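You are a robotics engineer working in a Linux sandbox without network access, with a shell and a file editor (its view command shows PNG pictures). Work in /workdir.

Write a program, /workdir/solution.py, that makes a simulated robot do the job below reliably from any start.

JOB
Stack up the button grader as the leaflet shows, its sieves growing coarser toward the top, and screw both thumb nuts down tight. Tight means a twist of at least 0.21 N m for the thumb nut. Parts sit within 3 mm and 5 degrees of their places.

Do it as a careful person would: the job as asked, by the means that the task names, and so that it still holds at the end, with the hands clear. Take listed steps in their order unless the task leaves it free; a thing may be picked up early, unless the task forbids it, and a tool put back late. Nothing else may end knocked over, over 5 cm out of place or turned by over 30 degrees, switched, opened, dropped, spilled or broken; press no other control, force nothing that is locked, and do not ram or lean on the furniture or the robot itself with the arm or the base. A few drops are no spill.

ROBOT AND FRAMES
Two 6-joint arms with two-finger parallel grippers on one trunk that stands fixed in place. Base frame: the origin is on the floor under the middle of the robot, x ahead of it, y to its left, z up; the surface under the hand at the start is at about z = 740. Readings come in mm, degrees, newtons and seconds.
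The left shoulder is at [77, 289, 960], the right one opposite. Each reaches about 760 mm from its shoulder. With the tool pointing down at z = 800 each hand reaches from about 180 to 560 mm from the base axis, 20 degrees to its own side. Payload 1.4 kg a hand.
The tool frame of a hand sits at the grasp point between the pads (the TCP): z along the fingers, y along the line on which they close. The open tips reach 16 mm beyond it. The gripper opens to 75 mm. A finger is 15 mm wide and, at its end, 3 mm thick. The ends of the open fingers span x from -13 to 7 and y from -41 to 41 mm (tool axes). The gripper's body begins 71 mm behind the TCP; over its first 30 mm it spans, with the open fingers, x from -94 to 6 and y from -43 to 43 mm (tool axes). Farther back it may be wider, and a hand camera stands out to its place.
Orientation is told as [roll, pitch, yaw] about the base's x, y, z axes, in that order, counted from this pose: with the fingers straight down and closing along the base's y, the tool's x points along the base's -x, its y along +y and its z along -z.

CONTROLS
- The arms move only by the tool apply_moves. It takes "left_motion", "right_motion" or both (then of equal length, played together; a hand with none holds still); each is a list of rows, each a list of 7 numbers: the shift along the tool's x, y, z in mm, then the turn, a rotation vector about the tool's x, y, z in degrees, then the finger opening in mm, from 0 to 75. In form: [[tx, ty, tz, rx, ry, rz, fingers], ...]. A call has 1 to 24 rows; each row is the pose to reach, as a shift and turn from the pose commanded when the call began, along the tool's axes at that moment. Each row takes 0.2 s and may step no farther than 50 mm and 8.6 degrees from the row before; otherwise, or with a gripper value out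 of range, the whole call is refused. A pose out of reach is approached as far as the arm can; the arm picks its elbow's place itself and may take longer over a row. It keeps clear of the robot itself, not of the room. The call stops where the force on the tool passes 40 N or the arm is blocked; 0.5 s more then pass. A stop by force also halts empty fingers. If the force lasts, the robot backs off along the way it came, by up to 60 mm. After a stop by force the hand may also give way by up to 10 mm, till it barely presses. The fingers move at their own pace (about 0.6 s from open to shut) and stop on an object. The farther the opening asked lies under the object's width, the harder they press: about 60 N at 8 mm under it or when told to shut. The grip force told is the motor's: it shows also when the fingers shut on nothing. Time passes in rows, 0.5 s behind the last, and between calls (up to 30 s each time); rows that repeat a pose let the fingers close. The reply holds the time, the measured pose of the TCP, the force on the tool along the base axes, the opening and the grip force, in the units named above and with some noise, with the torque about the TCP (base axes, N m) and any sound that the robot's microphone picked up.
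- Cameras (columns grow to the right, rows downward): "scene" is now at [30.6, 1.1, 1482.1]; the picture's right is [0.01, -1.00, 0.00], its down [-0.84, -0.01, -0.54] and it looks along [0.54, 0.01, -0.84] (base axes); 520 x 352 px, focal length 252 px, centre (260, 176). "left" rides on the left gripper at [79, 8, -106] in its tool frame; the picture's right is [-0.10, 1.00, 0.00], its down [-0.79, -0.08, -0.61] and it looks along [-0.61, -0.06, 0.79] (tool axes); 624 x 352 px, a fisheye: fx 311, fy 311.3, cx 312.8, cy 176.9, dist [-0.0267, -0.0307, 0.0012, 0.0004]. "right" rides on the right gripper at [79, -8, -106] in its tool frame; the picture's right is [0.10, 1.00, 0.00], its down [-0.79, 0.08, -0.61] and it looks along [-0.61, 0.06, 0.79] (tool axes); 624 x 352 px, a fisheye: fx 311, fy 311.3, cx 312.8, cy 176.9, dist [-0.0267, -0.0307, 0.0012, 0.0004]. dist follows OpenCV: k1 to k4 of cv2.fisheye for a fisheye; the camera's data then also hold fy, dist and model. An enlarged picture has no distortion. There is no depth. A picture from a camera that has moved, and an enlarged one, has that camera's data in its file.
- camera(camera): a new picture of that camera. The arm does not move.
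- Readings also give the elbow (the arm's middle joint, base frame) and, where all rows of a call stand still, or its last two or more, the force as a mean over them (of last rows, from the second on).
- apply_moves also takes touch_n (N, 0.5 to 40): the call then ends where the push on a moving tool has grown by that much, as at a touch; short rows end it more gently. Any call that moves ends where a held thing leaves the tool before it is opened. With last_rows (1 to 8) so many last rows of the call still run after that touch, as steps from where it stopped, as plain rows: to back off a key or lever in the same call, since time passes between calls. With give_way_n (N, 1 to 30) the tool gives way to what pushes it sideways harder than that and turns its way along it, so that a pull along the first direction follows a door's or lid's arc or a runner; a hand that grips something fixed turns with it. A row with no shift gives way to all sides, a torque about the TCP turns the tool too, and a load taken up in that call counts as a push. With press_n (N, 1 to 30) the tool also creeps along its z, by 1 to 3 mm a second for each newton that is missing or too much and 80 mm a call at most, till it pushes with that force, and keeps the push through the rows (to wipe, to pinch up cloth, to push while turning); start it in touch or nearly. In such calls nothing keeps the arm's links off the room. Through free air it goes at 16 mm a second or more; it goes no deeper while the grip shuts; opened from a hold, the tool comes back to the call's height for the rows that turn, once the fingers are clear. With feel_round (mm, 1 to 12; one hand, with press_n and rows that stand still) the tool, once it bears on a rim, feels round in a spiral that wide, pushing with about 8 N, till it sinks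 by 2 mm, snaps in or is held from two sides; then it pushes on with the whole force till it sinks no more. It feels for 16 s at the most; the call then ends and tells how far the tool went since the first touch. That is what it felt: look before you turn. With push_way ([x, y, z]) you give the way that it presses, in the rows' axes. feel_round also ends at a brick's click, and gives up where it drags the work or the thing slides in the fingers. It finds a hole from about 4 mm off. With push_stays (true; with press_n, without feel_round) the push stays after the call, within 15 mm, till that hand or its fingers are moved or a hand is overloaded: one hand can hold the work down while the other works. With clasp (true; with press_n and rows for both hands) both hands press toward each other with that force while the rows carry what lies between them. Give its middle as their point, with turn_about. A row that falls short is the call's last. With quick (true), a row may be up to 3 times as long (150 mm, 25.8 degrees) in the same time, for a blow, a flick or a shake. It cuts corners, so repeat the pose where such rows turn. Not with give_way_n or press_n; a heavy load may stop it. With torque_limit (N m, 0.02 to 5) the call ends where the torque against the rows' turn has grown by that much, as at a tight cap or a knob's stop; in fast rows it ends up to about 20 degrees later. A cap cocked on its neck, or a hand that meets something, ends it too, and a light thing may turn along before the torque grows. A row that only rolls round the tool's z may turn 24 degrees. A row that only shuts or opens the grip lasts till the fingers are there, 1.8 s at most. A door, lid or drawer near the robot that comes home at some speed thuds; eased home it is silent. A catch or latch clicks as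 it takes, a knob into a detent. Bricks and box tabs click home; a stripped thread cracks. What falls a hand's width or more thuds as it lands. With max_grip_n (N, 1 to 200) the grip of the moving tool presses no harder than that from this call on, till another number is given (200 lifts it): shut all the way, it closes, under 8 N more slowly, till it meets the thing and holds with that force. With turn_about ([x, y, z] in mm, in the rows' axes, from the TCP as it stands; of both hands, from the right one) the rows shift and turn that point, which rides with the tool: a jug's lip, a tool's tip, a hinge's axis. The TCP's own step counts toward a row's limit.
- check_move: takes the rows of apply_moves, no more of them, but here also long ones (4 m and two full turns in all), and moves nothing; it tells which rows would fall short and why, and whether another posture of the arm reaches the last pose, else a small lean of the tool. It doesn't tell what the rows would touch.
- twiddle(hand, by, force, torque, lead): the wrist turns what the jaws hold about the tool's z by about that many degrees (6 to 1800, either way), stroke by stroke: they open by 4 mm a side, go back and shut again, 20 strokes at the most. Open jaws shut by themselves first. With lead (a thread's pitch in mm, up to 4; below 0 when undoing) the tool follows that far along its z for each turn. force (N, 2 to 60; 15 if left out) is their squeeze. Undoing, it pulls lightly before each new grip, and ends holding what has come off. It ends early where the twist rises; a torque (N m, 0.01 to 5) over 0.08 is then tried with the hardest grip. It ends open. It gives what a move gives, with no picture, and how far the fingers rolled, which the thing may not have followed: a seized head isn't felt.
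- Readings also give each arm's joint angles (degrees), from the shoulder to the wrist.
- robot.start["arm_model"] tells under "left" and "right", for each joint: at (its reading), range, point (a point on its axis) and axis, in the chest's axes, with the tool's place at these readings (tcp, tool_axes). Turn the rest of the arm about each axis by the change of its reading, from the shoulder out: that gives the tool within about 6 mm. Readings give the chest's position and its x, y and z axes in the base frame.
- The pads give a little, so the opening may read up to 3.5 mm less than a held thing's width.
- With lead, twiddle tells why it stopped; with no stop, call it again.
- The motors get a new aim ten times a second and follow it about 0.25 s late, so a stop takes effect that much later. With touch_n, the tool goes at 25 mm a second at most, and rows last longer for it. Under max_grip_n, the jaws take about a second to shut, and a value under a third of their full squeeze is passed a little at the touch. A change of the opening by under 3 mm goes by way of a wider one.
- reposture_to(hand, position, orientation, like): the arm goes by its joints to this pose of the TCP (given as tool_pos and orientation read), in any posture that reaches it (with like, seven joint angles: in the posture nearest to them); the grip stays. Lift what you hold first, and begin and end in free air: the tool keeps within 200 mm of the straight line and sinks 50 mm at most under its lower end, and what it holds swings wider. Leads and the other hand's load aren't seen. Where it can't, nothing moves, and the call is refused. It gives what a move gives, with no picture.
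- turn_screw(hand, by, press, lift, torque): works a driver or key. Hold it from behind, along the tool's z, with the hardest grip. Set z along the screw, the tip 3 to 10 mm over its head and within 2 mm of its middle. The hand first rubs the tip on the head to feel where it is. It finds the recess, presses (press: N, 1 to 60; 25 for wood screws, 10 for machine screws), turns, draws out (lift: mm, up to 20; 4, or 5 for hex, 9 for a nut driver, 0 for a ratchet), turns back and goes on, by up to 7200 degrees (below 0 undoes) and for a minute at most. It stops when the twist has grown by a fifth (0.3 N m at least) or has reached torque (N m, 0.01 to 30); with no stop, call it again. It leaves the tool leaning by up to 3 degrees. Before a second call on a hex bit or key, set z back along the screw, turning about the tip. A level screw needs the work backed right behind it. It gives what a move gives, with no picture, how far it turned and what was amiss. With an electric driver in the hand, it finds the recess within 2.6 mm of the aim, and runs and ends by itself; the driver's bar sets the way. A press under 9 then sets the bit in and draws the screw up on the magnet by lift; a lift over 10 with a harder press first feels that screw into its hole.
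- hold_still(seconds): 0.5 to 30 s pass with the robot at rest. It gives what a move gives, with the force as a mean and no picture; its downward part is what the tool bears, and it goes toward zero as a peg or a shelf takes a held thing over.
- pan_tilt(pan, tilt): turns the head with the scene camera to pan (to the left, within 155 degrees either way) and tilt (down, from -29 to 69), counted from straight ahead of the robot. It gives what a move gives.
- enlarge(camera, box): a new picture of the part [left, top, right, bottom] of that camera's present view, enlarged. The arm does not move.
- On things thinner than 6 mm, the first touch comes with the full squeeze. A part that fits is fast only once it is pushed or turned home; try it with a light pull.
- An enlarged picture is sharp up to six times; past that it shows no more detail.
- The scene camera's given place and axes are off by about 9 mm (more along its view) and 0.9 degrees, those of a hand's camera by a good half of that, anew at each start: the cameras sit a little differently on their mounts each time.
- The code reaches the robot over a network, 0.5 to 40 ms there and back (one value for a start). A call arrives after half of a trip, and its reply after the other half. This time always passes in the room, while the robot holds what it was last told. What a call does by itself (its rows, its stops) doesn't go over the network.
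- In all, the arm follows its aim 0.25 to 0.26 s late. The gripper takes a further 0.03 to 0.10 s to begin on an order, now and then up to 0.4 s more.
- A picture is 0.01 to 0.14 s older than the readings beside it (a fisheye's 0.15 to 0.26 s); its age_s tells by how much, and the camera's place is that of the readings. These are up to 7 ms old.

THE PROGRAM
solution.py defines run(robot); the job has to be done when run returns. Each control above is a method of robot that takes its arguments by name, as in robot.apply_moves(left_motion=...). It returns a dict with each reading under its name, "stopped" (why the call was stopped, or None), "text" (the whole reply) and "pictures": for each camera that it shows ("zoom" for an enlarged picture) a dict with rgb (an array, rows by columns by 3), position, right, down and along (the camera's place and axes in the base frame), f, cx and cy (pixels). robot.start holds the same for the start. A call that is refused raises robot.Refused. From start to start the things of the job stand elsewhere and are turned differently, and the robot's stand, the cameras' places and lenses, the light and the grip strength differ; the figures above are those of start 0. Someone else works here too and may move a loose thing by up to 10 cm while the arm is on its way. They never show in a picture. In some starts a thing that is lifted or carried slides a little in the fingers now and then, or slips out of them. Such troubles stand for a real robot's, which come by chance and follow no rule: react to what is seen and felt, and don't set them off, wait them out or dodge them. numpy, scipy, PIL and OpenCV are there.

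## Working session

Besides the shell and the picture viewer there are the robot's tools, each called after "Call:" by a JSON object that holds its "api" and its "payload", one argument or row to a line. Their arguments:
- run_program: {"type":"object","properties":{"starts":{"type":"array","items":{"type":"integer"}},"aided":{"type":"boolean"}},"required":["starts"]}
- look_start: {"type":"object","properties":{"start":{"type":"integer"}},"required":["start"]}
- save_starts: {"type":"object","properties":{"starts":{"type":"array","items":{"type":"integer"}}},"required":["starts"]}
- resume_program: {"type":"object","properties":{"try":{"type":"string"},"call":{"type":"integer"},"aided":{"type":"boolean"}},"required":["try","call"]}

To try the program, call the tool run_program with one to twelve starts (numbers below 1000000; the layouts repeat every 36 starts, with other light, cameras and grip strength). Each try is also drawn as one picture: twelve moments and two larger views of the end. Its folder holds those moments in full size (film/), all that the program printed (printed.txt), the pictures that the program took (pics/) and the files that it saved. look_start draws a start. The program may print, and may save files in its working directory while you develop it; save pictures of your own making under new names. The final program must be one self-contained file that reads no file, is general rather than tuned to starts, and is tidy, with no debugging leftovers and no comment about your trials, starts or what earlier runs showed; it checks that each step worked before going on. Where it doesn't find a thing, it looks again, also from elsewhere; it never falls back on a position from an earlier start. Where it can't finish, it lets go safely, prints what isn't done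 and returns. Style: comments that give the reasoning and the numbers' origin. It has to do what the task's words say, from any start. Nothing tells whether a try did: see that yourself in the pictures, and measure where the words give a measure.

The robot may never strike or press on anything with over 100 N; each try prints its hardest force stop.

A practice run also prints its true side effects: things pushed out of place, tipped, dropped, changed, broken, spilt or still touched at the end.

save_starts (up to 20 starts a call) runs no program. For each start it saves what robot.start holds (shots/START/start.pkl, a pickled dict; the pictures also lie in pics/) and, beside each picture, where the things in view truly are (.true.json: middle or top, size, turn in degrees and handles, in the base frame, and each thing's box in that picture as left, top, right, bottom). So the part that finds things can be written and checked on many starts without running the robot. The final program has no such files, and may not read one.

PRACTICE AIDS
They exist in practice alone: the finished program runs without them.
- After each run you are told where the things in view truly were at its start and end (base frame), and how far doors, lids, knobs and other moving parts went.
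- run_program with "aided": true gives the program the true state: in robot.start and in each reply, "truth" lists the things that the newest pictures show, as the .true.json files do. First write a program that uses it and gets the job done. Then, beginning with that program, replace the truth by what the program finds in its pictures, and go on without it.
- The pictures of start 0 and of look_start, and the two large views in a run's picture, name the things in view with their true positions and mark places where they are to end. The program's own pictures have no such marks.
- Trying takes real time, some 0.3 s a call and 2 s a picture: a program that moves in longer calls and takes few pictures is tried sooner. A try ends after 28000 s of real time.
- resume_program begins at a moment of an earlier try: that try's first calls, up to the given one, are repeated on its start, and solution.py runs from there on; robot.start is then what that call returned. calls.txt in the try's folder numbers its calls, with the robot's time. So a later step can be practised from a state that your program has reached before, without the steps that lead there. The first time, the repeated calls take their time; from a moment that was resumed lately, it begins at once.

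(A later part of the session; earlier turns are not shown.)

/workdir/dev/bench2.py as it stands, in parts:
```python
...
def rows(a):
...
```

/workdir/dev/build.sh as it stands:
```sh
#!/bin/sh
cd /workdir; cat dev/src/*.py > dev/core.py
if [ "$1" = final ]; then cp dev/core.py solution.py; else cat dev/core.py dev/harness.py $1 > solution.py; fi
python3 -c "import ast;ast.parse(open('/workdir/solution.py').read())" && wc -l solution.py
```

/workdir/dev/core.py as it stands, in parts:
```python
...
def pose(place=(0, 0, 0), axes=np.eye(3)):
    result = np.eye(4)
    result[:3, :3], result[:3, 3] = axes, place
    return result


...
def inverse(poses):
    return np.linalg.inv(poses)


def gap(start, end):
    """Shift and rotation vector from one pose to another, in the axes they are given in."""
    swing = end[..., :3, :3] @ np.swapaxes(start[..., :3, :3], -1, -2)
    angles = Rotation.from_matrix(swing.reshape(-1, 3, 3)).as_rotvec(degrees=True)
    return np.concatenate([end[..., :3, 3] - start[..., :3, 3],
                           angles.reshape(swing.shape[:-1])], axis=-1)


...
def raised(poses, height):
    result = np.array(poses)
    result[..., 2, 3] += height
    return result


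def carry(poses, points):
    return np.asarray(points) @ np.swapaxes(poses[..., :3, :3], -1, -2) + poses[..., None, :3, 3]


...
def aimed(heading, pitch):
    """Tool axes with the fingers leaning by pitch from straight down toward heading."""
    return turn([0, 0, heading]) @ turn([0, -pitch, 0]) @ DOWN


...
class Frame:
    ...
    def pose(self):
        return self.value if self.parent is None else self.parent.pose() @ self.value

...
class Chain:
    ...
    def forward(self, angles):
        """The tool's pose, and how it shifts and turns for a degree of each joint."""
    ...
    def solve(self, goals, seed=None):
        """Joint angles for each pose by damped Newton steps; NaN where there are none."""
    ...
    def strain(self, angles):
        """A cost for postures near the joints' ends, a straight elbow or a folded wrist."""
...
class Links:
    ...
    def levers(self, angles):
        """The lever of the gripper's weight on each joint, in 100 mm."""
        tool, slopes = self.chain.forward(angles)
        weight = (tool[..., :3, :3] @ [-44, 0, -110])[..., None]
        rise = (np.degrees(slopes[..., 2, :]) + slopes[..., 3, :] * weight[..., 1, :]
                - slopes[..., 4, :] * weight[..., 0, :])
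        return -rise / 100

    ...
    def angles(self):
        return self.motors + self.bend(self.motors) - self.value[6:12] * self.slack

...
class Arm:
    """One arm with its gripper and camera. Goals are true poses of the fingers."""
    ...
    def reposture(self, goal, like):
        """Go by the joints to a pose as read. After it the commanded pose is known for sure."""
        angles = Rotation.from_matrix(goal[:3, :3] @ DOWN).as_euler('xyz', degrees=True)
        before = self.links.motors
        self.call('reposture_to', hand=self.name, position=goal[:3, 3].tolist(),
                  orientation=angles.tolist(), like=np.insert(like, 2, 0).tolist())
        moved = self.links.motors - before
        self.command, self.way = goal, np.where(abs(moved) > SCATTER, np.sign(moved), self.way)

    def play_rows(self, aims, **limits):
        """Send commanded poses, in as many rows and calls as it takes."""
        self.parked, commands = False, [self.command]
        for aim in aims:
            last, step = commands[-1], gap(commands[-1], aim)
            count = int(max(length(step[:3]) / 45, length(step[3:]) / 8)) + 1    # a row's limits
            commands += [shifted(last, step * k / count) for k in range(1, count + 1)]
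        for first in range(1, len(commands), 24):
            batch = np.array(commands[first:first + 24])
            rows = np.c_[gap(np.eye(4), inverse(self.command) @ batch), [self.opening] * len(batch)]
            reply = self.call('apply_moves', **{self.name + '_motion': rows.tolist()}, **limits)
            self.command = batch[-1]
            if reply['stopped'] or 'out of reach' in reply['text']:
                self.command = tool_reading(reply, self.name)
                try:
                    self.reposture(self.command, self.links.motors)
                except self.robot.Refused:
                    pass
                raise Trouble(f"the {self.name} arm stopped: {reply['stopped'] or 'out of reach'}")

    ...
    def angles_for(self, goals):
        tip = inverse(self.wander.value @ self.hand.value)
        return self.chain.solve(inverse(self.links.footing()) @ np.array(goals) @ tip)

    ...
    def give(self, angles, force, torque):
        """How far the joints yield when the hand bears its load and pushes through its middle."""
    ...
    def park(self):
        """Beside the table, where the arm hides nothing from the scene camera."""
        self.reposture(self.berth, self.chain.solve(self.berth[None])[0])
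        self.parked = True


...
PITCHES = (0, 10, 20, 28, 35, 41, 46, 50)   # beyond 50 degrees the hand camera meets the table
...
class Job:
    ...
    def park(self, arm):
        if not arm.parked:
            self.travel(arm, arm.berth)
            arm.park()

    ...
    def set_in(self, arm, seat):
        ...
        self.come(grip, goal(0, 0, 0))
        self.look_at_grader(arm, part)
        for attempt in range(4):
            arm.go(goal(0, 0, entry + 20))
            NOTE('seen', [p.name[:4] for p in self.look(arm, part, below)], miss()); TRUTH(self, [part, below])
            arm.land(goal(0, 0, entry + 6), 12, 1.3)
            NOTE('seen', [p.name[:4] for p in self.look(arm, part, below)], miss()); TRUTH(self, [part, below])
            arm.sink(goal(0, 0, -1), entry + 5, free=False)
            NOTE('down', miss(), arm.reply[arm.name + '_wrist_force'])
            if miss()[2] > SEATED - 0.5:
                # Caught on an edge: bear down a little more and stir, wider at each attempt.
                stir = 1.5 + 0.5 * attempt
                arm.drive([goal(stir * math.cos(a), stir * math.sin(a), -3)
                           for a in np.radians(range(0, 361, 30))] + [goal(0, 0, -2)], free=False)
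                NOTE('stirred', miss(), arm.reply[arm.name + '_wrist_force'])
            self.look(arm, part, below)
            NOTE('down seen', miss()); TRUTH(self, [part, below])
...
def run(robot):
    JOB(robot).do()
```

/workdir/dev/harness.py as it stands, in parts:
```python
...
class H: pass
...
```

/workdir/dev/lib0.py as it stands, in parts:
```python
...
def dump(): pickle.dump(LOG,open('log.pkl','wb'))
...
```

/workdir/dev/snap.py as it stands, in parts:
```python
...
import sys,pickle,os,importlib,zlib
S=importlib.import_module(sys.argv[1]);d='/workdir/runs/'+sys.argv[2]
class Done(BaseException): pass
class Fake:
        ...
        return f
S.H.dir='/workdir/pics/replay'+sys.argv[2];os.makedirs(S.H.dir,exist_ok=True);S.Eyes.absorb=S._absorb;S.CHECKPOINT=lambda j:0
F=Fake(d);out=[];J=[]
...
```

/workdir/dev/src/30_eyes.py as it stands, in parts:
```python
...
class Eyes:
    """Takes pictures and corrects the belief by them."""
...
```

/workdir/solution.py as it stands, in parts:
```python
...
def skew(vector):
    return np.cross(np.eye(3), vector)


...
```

```bash
cd /workdir/dev; cat > drives.py <<'E'
# dump all drives of a run. usage: drives.py module run
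import sys,pickle,os,importlib,numpy as np
S=importlib.import_module(sys.argv[1]);d='/workdir/runs/'+sys.argv[2]
src=open('snap.py').read();exec(src[src.index('class Done'):src.index('S.H.dir=')])
S.H.dir='/workdir/pics/replay'+sys.argv[2];os.makedirs(S.H.dir,exist_ok=True);S.Eyes.absorb=S._absorb;S.CHECKPOINT=lambda j:0
F=Fake(d);out=[];since={'left':0,'right':0};rows={'left':0,'right':0}
_c=S.Arm.call
def call(self,control,**k):
    if control=='reposture_to': since[self.name]=0;rows[self.name]=0
    elif control=='apply_moves': since[self.name]+=1;rows[self.name]+=len(k[self.name+'_motion'])
    return _c(self,control,**k)
S.Arm.call=call
_d=S.Arm.drive
def drive(self,path,**k):
    a0=self.links.angles();m0=self.links.motors;want=self.angles_for(path[-1:])[0];lead=self.lead.copy();_d(self,path,**k)
    cmd=self.chain.solve(self.command[None],self.links.motors)[0]
    out.append(dict(n=S.H.n,arm=self.name,rows=len(path),a0=a0,m0=m0,want=want,a1=self.links.angles(),m1=self.links.motors,cmd=cmd,way=self.way.copy(),free=k.get('free',True),give=self.give(want,(0,0,0),0),since=since[self.name],nrows=rows[self.name],lead=lead,lev=self.links.levers(self.links.motors),J=self.chain.forward(want)[1],cp=self.command.copy(),fn=sys._getframe(1).f_code.co_name+'/'+sys._getframe(2).f_code.co_name,force=self.reply[self.name+'_wrist_force'],moment=self.reply[self.name+'_moment']))
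S.Arm.drive=drive
try: S.run(F)
except Done: pass
pickle.dump(out,open('/workdir/snaps/dr_'+sys.argv[2]+'.pkl','wb'));print(len(out))
E
export OMP_NUM_THREADS=1 OPENBLAS_NUM_THREADS=1; (python3 drives.py sol023 023_start1 | tail -1 & python3 drives.py sol023 023_start2 | tail -1; wait; python3 drives.py sol023 023_start7 | tail -1); python3 - <<'E'
import pickle,numpy as np
np.set_printoptions(precision=2,suppress=True,linewidth=200)
D=pickle.load(open('/workdir/snaps/dr_023_start1.pkl','rb'))
FR=np.array([0.22, 1.05, 0.5, 0.5, 0.52, 0.38]);SC=np.array([0.06, 0.2, 0.33, 0.3, 0.13, 0.12])
for d in D:
    if 460<d['n']<560 and d['free'] and d['arm']=='right':
        mv=d['m1']-d['m0'];sl=(abs(mv)>2*SC)&(np.sign(mv)==d['way'])
        r=d['cmd']-d['m1']-d['give']-d['way']*FR
        print(d['n'],d['since'],d['fn'][:12].ljust(12),' '.join((f"{x:5.2f}{'+' if w>0 else '-'}" if s else '   .  ') for x,s,w in zip(r,sl,d['way'])),d['m1'].round())
E
```

```text
556
455
206
469 2 travel/come   0.34+  0.08-  0.21+  0.13-  0.44- -0.59- [ 12.   3. 144.  33.  55. -78.]
470 3 go/pick       0.06+ -0.88+  0.09+  0.02-    .      .   [ 13.   6. 145.  30.  55. -78.]
473 4 go/pick       0.33- -0.96+  0.38+ -0.35-    .   -0.27- [ 12.  12. 147.  22.  55. -78.]
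476 5 sink/land       .   -0.65+  0.09+ -0.56-    .      .   [ 12.  17. 148.  15.  55. -78.]
478 7 leave/pick    0.30+  0.19-  0.34- -0.29+    .      .   [ 12.   3. 144.  33.  55. -78.]
482 9 travel/come   0.65+ -1.38+  1.73- -1.63+  0.45+ -0.01+ [16. 47. 49. 55. 90.  4.]
485 10 go/set_in       .   -0.57-  1.71+ -1.01-    .      .   [16. 46. 50. 53. 90.  4.]
488 11 sink/land       .   -0.82-  1.53+ -0.81-    .      .   [16. 46. 55. 49. 90.  4.]
489 12 go/land         .      .    2.24- -1.38+    .      .   [16. 46. 49. 54. 90.  4.]
490 13 sink/land       .   -0.83-  1.18+ -0.70-    .      .   [16. 45. 55. 49. 90.  4.]
491 14 go/land         .   -1.41+  1.60- -1.02+    .   -0.33+ [16. 46. 50. 53. 90.  4.]
492 15 sink/land       .   -0.60-  0.99+ -0.52-    .      .   [16. 45. 56. 48. 91.  4.]
499 18 go/set_in       .   -1.66+  1.15- -0.60+  0.64+  0.12- [16. 45. 53. 51. 90.  4.]
502 19 sink/land     0.63+ -0.76-  0.93+ -0.52-  0.36+ -0.37+ [16. 45. 57. 48. 91.  4.]
503 20 go/land         .   -1.70+  1.21- -0.88+    .      .   [16. 46. 52. 52. 91.  4.]
504 21 sink/land       .   -0.95-  1.45+ -0.95-    .      .   [16. 45. 56. 48. 91.  4.]
505 22 go/land         .   -1.76+  1.82- -1.65+    .      .   [16. 46. 51. 53. 91.  4.]
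506 23 sink/land       .   -0.89-  1.63+ -0.99-  0.45-    .   [16. 45. 56. 48. 90.  4.]
513 26 go/set_in       .   -1.50+  0.72- -0.36+  0.28+    .   [16. 44. 55. 49. 91.  4.]
516 27 sink/land       .      .    2.55+ -1.72-    .      .   [16. 44. 57. 48. 91.  4.]
517 28 go/land         .   -1.62+  1.84- -1.41+    .      .   [16. 44. 53. 51. 91.  4.]
518 29 sink/land       .   -0.69-  2.12+ -1.47-    .      .   [16. 44. 57. 47. 91.  4.]
519 30 go/land         .   -1.47+  1.23- -0.77+    .      .   [16. 44. 54. 50. 91.  4.]
520 31 sink/land       .   -0.77-  1.54+ -1.00-    .      .   [16. 44. 58. 47. 91.  4.]
531 36 leave/releas    .   -1.63+  1.61- -0.93+  0.56+ -0.17- [16. 46. 49. 54. 90.  4.]
533 38 travel/come   0.63+ -0.29-  0.79+ -0.48-  0.62- -0.36- [ 41.  18. 125.  14.  87.  -2.]
534 39 go/pick         .   -0.56+  0.55+ -0.46-    .      .   [ 41.  19. 126.  11.  87.  -3.]
537 40 go/pick         .   -0.46+  0.43+ -0.48-  0.48+    .   [ 41.  23. 128.   5.  87.  -3.]
540 41 sink/land       .   -0.45+  0.41+ -0.56-    .      .   [ 41.  27. 129.   0.  87.  -3.]
541 42 go/land         .    0.04-  0.44- -0.68+    .      .   [ 41.  23. 128.   6.  87.  -3.]
542 43 sink/land       .   -0.53+    .   -1.09-    .      .   [ 41.  28. 129.   1.  87.  -3.]
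544 45 leave/pick      .   -0.33-  0.07- -0.20+  0.59-    .   [ 41.  18. 126.  13.  87.  -3.]
548 47 travel/come   0.63- -1.51+  1.49- -1.23+  0.40+ -0.36+ [28. 36. 64. 56. 89.  1.]
551 48 go/set_in     0.82+    .    1.11+ -0.66-    .      .   [28. 36. 65. 55. 89.  1.]
554 49 sink/land     0.74+    .    1.35+ -0.93-    .      .   [29. 35. 69. 52. 89.  1.]
555 50 go/land         .      .    0.82- -0.67+    .      .   [29. 36. 66. 55. 89.  1.]
556 51 sink/land       .      .    1.14+ -0.95-    .      .   [29. 35. 69. 52. 89.  0.]
557 52 go/land         .      .    1.43- -1.13+    .   -0.46+ [29. 35. 65. 56. 89.  1.]
558 53 sink/land       .      .    1.04+ -0.76-    .      .   [29. 35. 69. 51. 89.  1.]
```

```bash
cd /workdir/dev; cat > efit.py <<'E'
import pickle,numpy as np,sys
sys.path.insert(0,'/workdir')
import solution as S
np.set_printoptions(precision=2,suppress=True,linewidth=200)
FR=np.array([0.22, 1.05, 0.5, 0.5, 0.52, 0.38]);SC=np.array([0.06, 0.2, 0.33, 0.3, 0.13, 0.12])
def periods(run):
    D=pickle.load(open(f'/workdir/snaps/dr_{run}.pkl','rb'));P=[]
    for arm in('left','right'):
        last=1e9
        for d in D:
            if d['arm']!=arm: continue
            if d['since']<=last: P.append([])
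            last=d['since'];P[-1].append(d)
    return P
def rowsof(d,c0):
    mv=d['m1']-d['m0'];sl=(abs(mv)>2*SC)&(np.sign(mv)==d['way'])&d['free']
    r=d['cmd']-d['m1']-d['give']
    T=np.eye(6);T[:3,3:]=-np.radians(S.skew(d['cp'][:3,3]-c0))
    A=np.linalg.inv(d['J'])@T
    return sl,r,A
if __name__=='__main__':
  for run in sys.argv[1:]:
    for P in periods(run):
        if len(P)<15: continue
        c0=np.array([230,470*(1 if P[0]['arm']=='left' else -1),990]);X=[];y=[];K=[]
        for d in P:
            sl,r,A=rowsof(d,c0)
            for k in np.flatnonzero(sl): X.append(np.r_[A[k],d['way'][k]*np.eye(6)[k]]/SC[k]);y.append((r[k]-d['way'][k]*FR[k])/SC[k]);K.append(k)
        X=np.array(X);y=np.array(y);K=np.array(K);pr=np.diag(1/np.r_[3,3,3,1,1,1,FR/4]**2)
        w=np.linalg.solve(X.T@X+pr,X.T@y);res=(y-X@w)*SC[K]
        print(run[-6:],P[0]['arm'][0],P[0]['n'],len(P),'E',w[:6],'F',w[6:]+FR,'res',np.array([res[K==k].std() for k in range(6)]))
E
python3 efit.py 023_start1 023_start2 023_start7 2>&1 | cut -c1-190
```

```text
start1 l 117 26 E [ 0.34 -0.13 -0.89 -0.29 -0.05  0.04] F [0.25 1.13 0.46 0.63 0.3  0.2 ] res [0.08 0.21 0.64 0.45 0.15 0.07]
start1 l 376 41 E [ 0.37  0.24  0.64 -0.11 -0.15 -0.02] F [0.25 1.06 0.59 0.72 0.31 0.29] res [0.06 0.23 0.47 0.46 0.14 0.16]
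start1 r 40 19 E [ 0.58  0.38  0.15  0.06 -0.07  0.05] F [0.26 0.82 0.51 0.53 0.47 0.32] res [0.08 0.22 0.17 0.22 0.11 0.16]
start1 r 177 76 E [ 0.28  0.06  0.98  0.02 -0.2  -0.01] F [0.26 1.   0.5  0.5  0.44 0.23] res [0.09 0.27 0.37 0.3  0.18 0.16]
start1 r 469 376 E [-0.21  0.35  0.92 -0.23 -0.75  0.64] F [0.24 0.78 0.5  0.48 0.46 0.37] res [0.09 0.29 0.49 0.35 0.14 0.18]
start2 l 89 16 E [-0.34  0.1   0.89 -0.    0.04  0.06] F [0.23 1.   0.48 0.67 0.45 0.28] res [0.05 0.16 0.32 0.31 0.1  0.11]
start2 l 652 72 E [ 0.19 -0.51 -1.01 -0.2  -0.26  0.  ] F [0.22 0.9  0.38 0.5  0.54 0.3 ] res [0.05 0.33 0.59 0.42 0.16 0.14]
start2 l 814 21 E [ 0.74 -0.31  0.36 -0.08 -0.41  0.07] F [0.27 0.81 0.5  0.59 0.4  0.35] res [0.05 0.16 0.19 0.21 0.14 0.11]
start2 l 866 30 E [ 1.78  0.75  0.22  0.06 -0.12 -0.22] F [0.22 0.78 0.42 0.46 0.51 0.4 ] res [0.08 0.26 0.43 0.35 0.12 0.05]
start2 r 40 19 E [-0.09  0.04  0.58 -0.01 -0.07  0.01] F [0.21 0.84 0.5  0.55 0.48 0.33] res [0.05 0.25 0.27 0.41 0.21 0.18]
start2 r 132 18 E [-0.74  0.22  0.68 -0.06  0.06 -0.1 ] F [0.24 0.93 0.49 0.63 0.48 0.3 ] res [0.07 0.17 0.32 0.4  0.2  0.09]
start2 r 279 70 E [-0.36  0.01  1.45 -0.02 -0.19 -0.06] F [0.2  0.96 0.6  0.68 0.46 0.35] res [0.07 0.28 0.57 0.49 0.22 0.17]
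start2 r 467 98 E [ 1.4   0.18 -0.37  0.18 -0.13  0.15] F [0.21 0.99 0.68 0.72 0.38 0.31] res [0.08 0.23 0.42 0.32 0.15 0.17]
start2 r 784 21 E [ 1.15 -0.86  0.83  0.11 -0.13  0.21] F [0.23 1.11 0.58 0.57 0.41 0.23] res [0.07 0.12 0.26 0.24 0.22 0.23]
start7 l 262 16 E [ 0.23  0.36  1.56  0.02 -0.07 -0.03] F [0.22 0.9  0.58 0.53 0.5  0.27] res [0.08 0.16 0.33 0.31 0.21 0.15]
start7 r 40 19 E [ 0.07  0.07  0.27 -0.01 -0.14 -0.02] F [0.23 0.75 0.52 0.56 0.43 0.3 ] res [0.07 0.19 0.17 0.17 0.24 0.14]
start7 r 140 46 E [-0.14 -0.11  0.7   0.02 -0.25 -0.  ] F [0.22 1.01 0.65 0.78 0.34 0.26] res [0.09 0.19 0.35 0.25 0.16 0.18]
start7 r 299 102 E [ 0.36  0.04 -0.12  0.15 -0.08  0.02] F [0.23 0.88 0.51 0.63 0.31 0.29] res [0.07 0.2  0.35 0.29 0.2  0.16]
```

```bash
cd /workdir/dev; cat > efit2.py <<'E'
from efit import *
from scipy.optimize import minimize
PP=[P for run in ('023_start1','023_start2','023_start7') for P in periods(run)]
for P in PP:
    c0=np.array([230,470*(1 if P[0]['arm']=='left' else -1),990])
    for d in P:
        d['sl'],d['r'],d['A']=rowsof(d,c0);d['Ji']=np.linalg.inv(d['J']);d['tr']=np.linalg.norm(d['m1']-d['m0'])
        T=np.eye(6);T[:3,3:]=np.radians(S.skew(d['cp'][:3,3]-c0));d['T']=T
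def filt(th,bound=True,out=None):
    sp,sr,e0p,e0r,qp,qr,fd,tau=np.exp(th[:8]);s=np.exp(th[8:14]);F0=th[14:20];mid=th[20:26];lv=th[26]
    nll=0
    for P in PP:
        x=np.r_[np.zeros(6),F0];PF=np.diag((fd*F0)**2);C=np.zeros((12,12));C[:6,:6]=np.diag([e0p**2]*3+[e0r**2]*3);C[6:,6:]=PF
        for d in P:
            C[:6,:6]+=d['T']@np.diag([qp**2]*3+[qr**2]*3)@d['T'].T
            k=np.exp(-d['tr']/tau);x[6:]=F0+k*(x[6:]-F0);C[6:]*=k;C[:,6:]*=k;C[6:,6:]+=(1-k*k)*PF
            if not d['free']: continue
            R=d['Ji']@np.diag([sp**2]*3+[sr**2]*3)@d['Ji'].T+np.diag(s**2)
            r=d['r']-mid;r=r-d['way']*np.array([0,lv*(abs(d['lev'][1])-4),0,0,0,0])
            Hm=np.c_[d['A'],np.diag(d['way'])];v=r-Hm@x;sl=d['sl']
            if sl.any():
                Sg=Hm[sl]@C@Hm[sl].T+R[np.ix_(sl,sl)];q=v[sl]@np.linalg.solve(Sg,v[sl]);n=sl.sum()
                nll+=0.5*np.linalg.slogdet(Sg)[1]+(6+n)/2*np.log1p(q/6)
                if out is not None: out.append((d,v*sl))
            use=sl|((v*d['way']>0)&bound)
            if use.any():
                Sg=Hm[use]@C@Hm[use].T+R[np.ix_(use,use)];K=C@Hm[use].T@np.linalg.inv(Sg);x=x+K@v[use];C=C-K@Hm[use]@C
    return nll
th=np.r_[np.log([.4,.05,.6,.25,.05,.01,.15,100]),np.log([.05,.15,.15,.2,.12,.12]),[.23,.92,.52,.58,.44,.3],np.zeros(6),0.05]
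print(filt(th),filt(th,False))
r=minimize(filt,th,method='L-BFGS-B',options=dict(maxiter=25,eps=1e-3));th=r.x
print(r.fun,filt(th,False),np.exp(th[:8]).round(3),np.exp(th[8:14]),th[14:20],th[20:26],th[26]);pickle.dump(th,open('th.pkl','wb'))
o=[];filt(th,out=o)
for fn in('sink/land','go/set_in','go/pick','travel/come'):
    g=[(d,v) for d,v in o if d['fn']==fn]
    new=np.array([d['J']@v for d,v in g]);old=np.array([d['J']@((d['a1']-d['want'])*d['sl']) for d,v in g])
    print(fn,len(g),'new',np.sqrt((new**2).mean(0)),'old',np.sqrt((old**2).mean(0)))
E
export OMP_NUM_THREADS=1 OPENBLAS_NUM_THREADS=1; time python3 efit2.py
```

```text
-3185.340457314658 -3183.888698047944Traceback (most recent call last):
  File "/workdir/dev/efit2.py", line 31, in <module>
    r=minimize(filt,th,method='L-BFGS-B',options=dict(maxiter=25,eps=1e-3));th=r.x
    res = _minimize_lbfgsb(fun, x0, args, jac, bounds,
                           callback=callback, **options)
    f, g = func_and_grad(x)
           ~~~~~~~~~~~~~^^^
    self._update_fun()
    ~~~~~~~~~~~~~~~~^^
    fx = self._wrapped_fun(self.x)
    fx = self.f(np.copy(x), *self.args)
  File "/workdir/dev/efit2.py", line 27, in filt
    Sg=Hm[use]@C@Hm[use].T+R[np.ix_(use,use)];K=C@Hm[use].T@np.linalg.inv(Sg);x=x+K@v[use];C=C-K@Hm[use]@C
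                                                            ~~~~~~~~~~~~~^^^^
    ainv = _umath_linalg.inv(a, signature=signature)
    raise LinAlgError("Singular matrix")
numpy.linalg.LinAlgError: Singular matrix

real	1m46.100s
user	1m44.240s
sys	0m0.117s
```

```bash
cd /workdir/dev; sed -i "s/r=minimize(filt,th,method='L-BFGS-B',options=dict(maxiter=25,eps=1e-3))/sc=np.r_[np.ones(14),np.full(12,.05),.02];th0=th.copy();r=minimize(lambda u:filt(th0+u*sc),0*th,method='L-BFGS-B',bounds=[(-2.5,2.5)]*27,options=dict(maxiter=18,eps=1e-3));r.x=th0+r.x*sc/; s/C=C-K@Hm\[use\]@C/C=C-K@Sg@K.T;C=(C+C.T)\/2/" efit2.py; export OMP_NUM_THREADS=1 OPENBLAS_NUM_THREADS=1; time python3 efit2.py 2>&1 | tail -7
```

```text
-3185.340457314657 -3183.8886980479438
-3455.552852255245 -3442.7412140550186 [  0.33   0.11   0.07   0.06   0.06   0.01   0.11 148.69] [0.03 0.12 0.07 0.16 0.1  0.07] [0.23 0.88 0.54 0.59 0.41 0.28] [ 0.01 -0.11 -0.1   0.06  0.06 -0.03] 0.1
sink/land 151 new [0.97 0.78 1.94 0.2  0.29 0.09] old [1.16 0.87 2.36 0.2  0.29 0.11]
go/set_in 61 new [1.06 0.93 2.28 0.26 0.35 0.12] old [1.15 1.13 2.31 0.24 0.33 0.16]
go/pick 75 new [1.01 0.67 1.46 0.16 0.25 0.1 ] old [1.28 0.78 1.56 0.2  0.32 0.15]
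travel/come 97 new [1.26 0.93 1.99 0.23 0.36 0.21] old [1.38 1.1  2.46 0.26 0.39 0.24]
real	2m24.217s
user	2m23.934s
sys	0m0.068s
```

```bash
cd /workdir; cat > dev/x_body.py <<'E'

def _run(robot):
    j = Job(robot)
    for a in j.arms: a.park()
    arm = j.arms[1]; out = []
    home = pose([330, -200, 900], aimed(10, 20)); arm.reposture(home, arm.chain.solve(home[None])[0])
    rng = np.random.default_rng(0); n = 0
    while n < 700:
        p = [rng.uniform(235, 400), rng.uniform(-420, 200), rng.choice([745, 760, 800, 850])]
        g = pose(p, aimed(rng.uniform(-100, 120), rng.choice(PITCHES)))
        q = arm.chain.solve(g[None])
        if not arm.chain.strain(q)[0] < 2.5: continue
        n += 1
        q0 = arm.chain.solve(home[None])[0]
        up = arm.chain.solve(raised(g, 100)[None])[0]
        if not np.isfinite(up).all(): up = q[0]
        path = np.r_[arm.chain.forward(np.linspace(q0, up, 4)[1:])[0], g[None]]
        rows = np.c_[gap(np.eye(4), inverse(arm.command) @ path), [40] * 4]
        try: t = robot.r.check_move(right_motion=rows.tolist())['text']
        except robot.Refused as e: t = 'REFUSED ' + str(e)
        out.append((g, q[0], t))
    pickle.dump(out, open('body.pkl', 'wb'))
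E
dev/build.sh dev/x_body.py
```

```text
2031 solution.py
```

Call:
{"api": "run_program", "payload": {
  "starts": [7],
  "aided": true
}}

```text
start 7: the program ran to its end; ended at 11 s after 703 calls; force stops 0; side effects: none; picture: runs/024_start7/film.png
truly, at the start (base frame, mm): grader base middle [529.0, -51.0, 828.0], turned -24.0 degrees; catch pan middle [335.0, -213.0, 755.0], turned -92.0 degrees; pink sieve middle [607.0, 155.0, 755.0], turned -88.0 degrees; teal sieve middle [464.0, -238.0, 755.0], turned 86.0 degrees; orange sieve middle [348.0, 186.0, 755.0], turned -92.0 degrees; purple sieve middle [615.0, -238.0, 755.0], turned 59.0 degrees; grader lid middle [468.0, 147.0, 757.0], turned -91.0 degrees; clamp bar middle [381.0, -43.0, 746.0], turned -90.0 degrees; collar middle [269.0, 92.0, 745.0], turned -161.0 degrees; collar middle [325.0, -127.0, 745.0], turned 6.0 degrees; thumb nut middle [324.0, 20.0, 750.0], turned -28.0 degrees; thumb nut middle [296.0, -75.0, 750.0], turned 0.0 degrees; teal box left front ear middle [354.0, -371.0, 741.0], turned to -0.0 degrees (shut 90.0, open 0.0); teal box left side middle [443.0, -371.0, 741.0], turned to 0.0 degrees (shut 90.0, open 0.0); teal box left back ear middle [529.0, -371.0, 741.0], turned to 0.0 degrees (shut 90.0, open 0.0); teal box wall top middle [331.0, -500.0, 741.0], turned to -0.0 degrees (shut 90.0, open 0.0)
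truly, at the end (base frame, mm): grader base middle [529.0, -51.0, 828.0], turned -24.0 degrees; catch pan middle [335.0, -213.0, 755.0], turned -92.0 degrees; pink sieve middle [607.0, 155.0, 755.0], turned -88.0 degrees; teal sieve middle [464.0, -238.0, 755.0], turned 86.0 degrees; orange sieve middle [348.0, 186.0, 755.0], turned -92.0 degrees; purple sieve middle [615.0, -238.0, 755.0], turned 59.0 degrees; grader lid middle [468.0, 147.0, 757.0], turned -91.0 degrees; clamp bar middle [381.0, -43.0, 746.0], turned -90.0 degrees; collar middle [269.0, 92.0, 745.0], turned -161.0 degrees; collar middle [325.0, -127.0, 745.0], turned 6.0 degrees; thumb nut middle [324.0, 20.0, 750.0], turned -28.0 degrees; thumb nut middle [296.0, -75.0, 750.0], turned 0.0 degrees; teal box left front ear middle [354.0, -371.0, 741.0], turned to -0.0 degrees (shut 90.0, open 0.0); teal box left side middle [443.0, -371.0, 741.0], turned to 0.0 degrees (shut 90.0, open 0.0); blue t-shirt middle [399.0, 410.0, 762.0], its own corners (two of the hem, then the upper outer ends) [[373.0, 426.0, 741.0], [416.0, 378.0, 776.0], [413.0, 330.0, 773.0], [363.0, 511.0, 746.0]], the middle of its top edge [502.0, 348.0, 744.0], 25% lying open; teal box left back ear middle [529.0, -371.0, 741.0], turned to 0.0 degrees (shut 90.0, open 0.0)
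truly, parts that move: teal box left front ear turns from 90 (shut) to 0 (open) degrees: -0 at the start, -0 to -0 on the way, -0 at the end; teal box left side turns from 90 (shut) to 0 (open) degrees: 0 at the start, 0 to 0 on the way, 0 at the end; teal box left back ear turns from 90 (shut) to 0 (open) degrees: 0 at the start, 0 to 0 on the way, 0 at the end; teal box wall top turns from 90 (shut) to 0 (open) degrees: -0 at the start, -0 to -0 on the way, -0 at the end; teal box inner wall turns from 90 (shut) to 0 (open) degrees: -0 at the start, -0 to -0 on the way, -0 at the end; teal box front wall turns from 90 (shut) to 0 (open) degrees: -0 at the start, -0 to -0 on the way, -0 at the end
```

```bash
cd /workdir; python3 - <<'E'
import pickle,re,collections,numpy as np,glob
np.set_printoptions(precision=0,suppress=True,linewidth=200)
O=pickle.load(open(sorted(glob.glob('runs/*/body.pkl'))[-1],'rb'))
c=collections.Counter(re.sub(r'[\d.]+','#',t)[:230] for g,q,t in O)
for k,v in c.most_common(8): print(v,k)
E
```

```text
599 every row is in reach
38 right hand would fall short: row # (row #: the arm would meet the robot's body; short by # mm and # degrees; no clear posture reaches the last pose from here; it does with the tool turned by [-#, #, -#] degrees about the base axes
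17 right hand would fall short: row # (row #: the arm would meet the robot's body; short by # mm and # degrees; no clear posture reaches the last pose from here; it does with the tool turned by [-#, #, #] degrees about the base axes)
14 right hand would fall short: row # (row #: the arm would meet the robot's body; short by # mm and # degrees; no clear posture reaches the last pose from here; it does with the tool turned by [#, #, #] degrees about the base axes)
8 right hand would fall short: row #, # (row #: the arm would meet the robot's body; short by # mm and # degrees; another posture of the arm reaches the last pose)
7 right hand would fall short: row # (row #: the arm would meet the robot's body; short by # mm and # degrees; no clear posture reaches the last pose from here)
4 right hand would fall short: row # (row #: the arm would meet the robot's body; short by # mm and # degrees; no clear posture reaches the last pose from here; it does with the tool turned by [#, -#, #] degrees about the base axes)
3 right hand would fall short: row # (row #: the arm would meet the robot's body; short by # mm and # degrees; another posture of the arm reaches the last pose)
```

```bash
cd /workdir; python3 - <<'E'
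import pickle,re,numpy as np,glob,sys
sys.path.insert(0,'.');import solution as S
np.set_printoptions(precision=0,suppress=True,linewidth=200)
O=pickle.load(open(sorted(glob.glob('runs/*/body.pkl'))[-1],'rb'))
G=np.array([o[0] for o in O]);Q=np.array([o[1] for o in O]);bad=np.array(['body' in o[2] for o in O]);oth=[o[2][:150] for o in O if 'body' not in o[2] and 'every' not in o[2]];print(len(oth),oth[:2])
st=pickle.load(open('runs/024_start7/log.pkl','rb'))[0];m=st['arm_model']['right'];print(np.array(m['point'])+st['chest position'],m['at'])
import cv2
im=np.full((700,1400,3),255,np.uint8)
for k,off in enumerate(([-44,0,-168],[-44,0,-230])):
    W=S.carry(G,[off])[:,0]
    for w,b in zip(W,bad): cv2.circle(im,(int(k*700+50+w[0]*1.5),int(680-(w[2]-740)*1.8)),3,(0,0,255) if b else (0,160,0),-1)
    for x in range(0,400,50): cv2.putText(im,str(x),(int(k*700+50+x*1.5),695),0,.4,0)
    for z in range(750,1100,50): cv2.putText(im,str(z),(k*700,int(680-(z-740)*1.8)),0,.4,0)
im2=np.full((700,1400,3),255,np.uint8)
W=S.carry(G,[[-44,0,-200]])[:,0]
for w,q,b in zip(W,Q,bad):
    c=(0,0,255) if b else (0,160,0)
    cv2.circle(im2,(int(50+w[0]*1.2),int(250-w[1]*.9)),3,c,-1);cv2.circle(im2,(int(750+(q[2]-100)*8),int(600-q[1]*8)),3,c,-1)
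for y in range(-400,250,100): cv2.putText(im2,str(y),(0,int(250-y*.9)),0,.4,0)
for x in range(0,450,50): cv2.putText(im2,str(x),(int(50+x*1.2),695),0,.4,0)
for x in range(100,180,10): cv2.putText(im2,str(x),(int(750+(x-100)*8),695),0,.4,0)
for y in range(-10,70,10): cv2.putText(im2,str(y),(700,int(600-y*8)),0,.4,0)
cv2.imwrite('pics/a.png',cv2.resize(np.r_[im,im2],None,fx=.8,fy=.8,interpolation=cv2.INTER_AREA))
E
```

```text
3 ['right hand would fall short: row 3 (row 3: joint 4 at its end (1 is at the shoulder); short by 9.0 mm and 1.0 degrees; another posture of the arm reac', 'right hand would fall short: row 3 (row 3: joint 4 at its end (1 is at the shoulder); short by 6.0 mm and 2.0 degrees; another posture of the arm reac']
[[  60. -300.  919.]
 [  79. -294.  960.]
 [  79. -294.  960.]
 [ 136. -278. 1217.]
 [ 378. -209. 1231.]
 [ 417. -198. 1157.]
 [ 379. -209. 1121.]] [15.92, 12.95, 0.0, 87.82, 78.88, 90.49, 15.88]
```

View /workdir/pics/a.png

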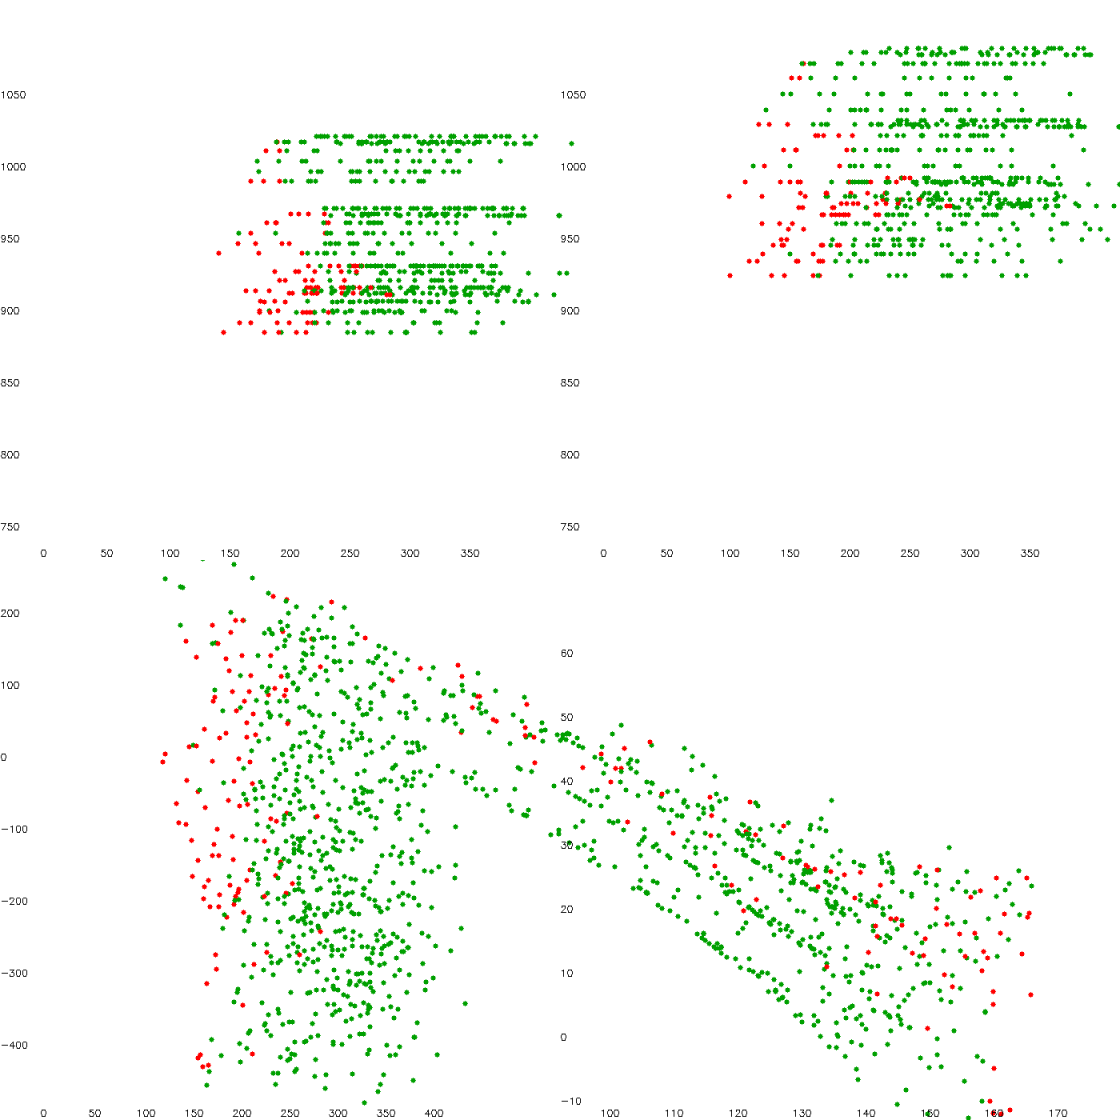

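```bash
cd /workdir; ls; ls dev dev/src; wc -l dev/src/*.py; cat dev/build.sh
```

```text
__pycache__
dev
dist.py
pics
runs
shots
snaps
solution.py
start0
dev:
bed.py
bench.py
bench2.py
bench3.py
build.sh
cal1.pkl
cal1.py
cal2.py
cal3.py
col0.py
col1.py
core.py
drives.py
e1.py
e2.py
e3.py
e4.py
e5.py
e6.py
e7.py
e8.py
efit.py
efit2.py
fing1.py
fing2.pkl
fing2.py
fit0.py
fit1.py
fits.py
geo.py
geo2.py
geo3.py
harness.py
ikfit.py
ikfit2.py
ikres.py
kin0.py
land.py
lay.py
layouts.pkl
lays.py
lays2.py
lays3.py
lays4.py
leadfit.py
leads.py
lib0.py
mont.py
nutfit.py
plot_t.py
replay.py
resume.sh
shapes1.py
snap.py
sol023.py
src
stiff.py
t_eye.py
th.pkl
tones.pkl
v.sh
x_body.py
x_ik.py
x_nut.py
x_nut2.py
x_nut3.py
x_rec.py

dev/src:
10_geometry.py
20_belief.py
30_eyes.py
40_arm.py
45_room.py
47_plan.py
50_job.py
  283 dev/src/10_geometry.py
   76 dev/src/20_belief.py
  436 dev/src/30_eyes.py
  318 dev/src/40_arm.py
  206 dev/src/45_room.py
  139 dev/src/47_plan.py
  446 dev/src/50_job.py
 1904 total
#!/bin/sh
cd /workdir; cat dev/src/*.py > dev/core.py
if [ "$1" = final ]; then cp dev/core.py solution.py; else cat dev/core.py dev/harness.py $1 > solution.py; fi
python3 -c "import ast;ast.parse(open('/workdir/solution.py').read())" && wc -l solution.py
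```

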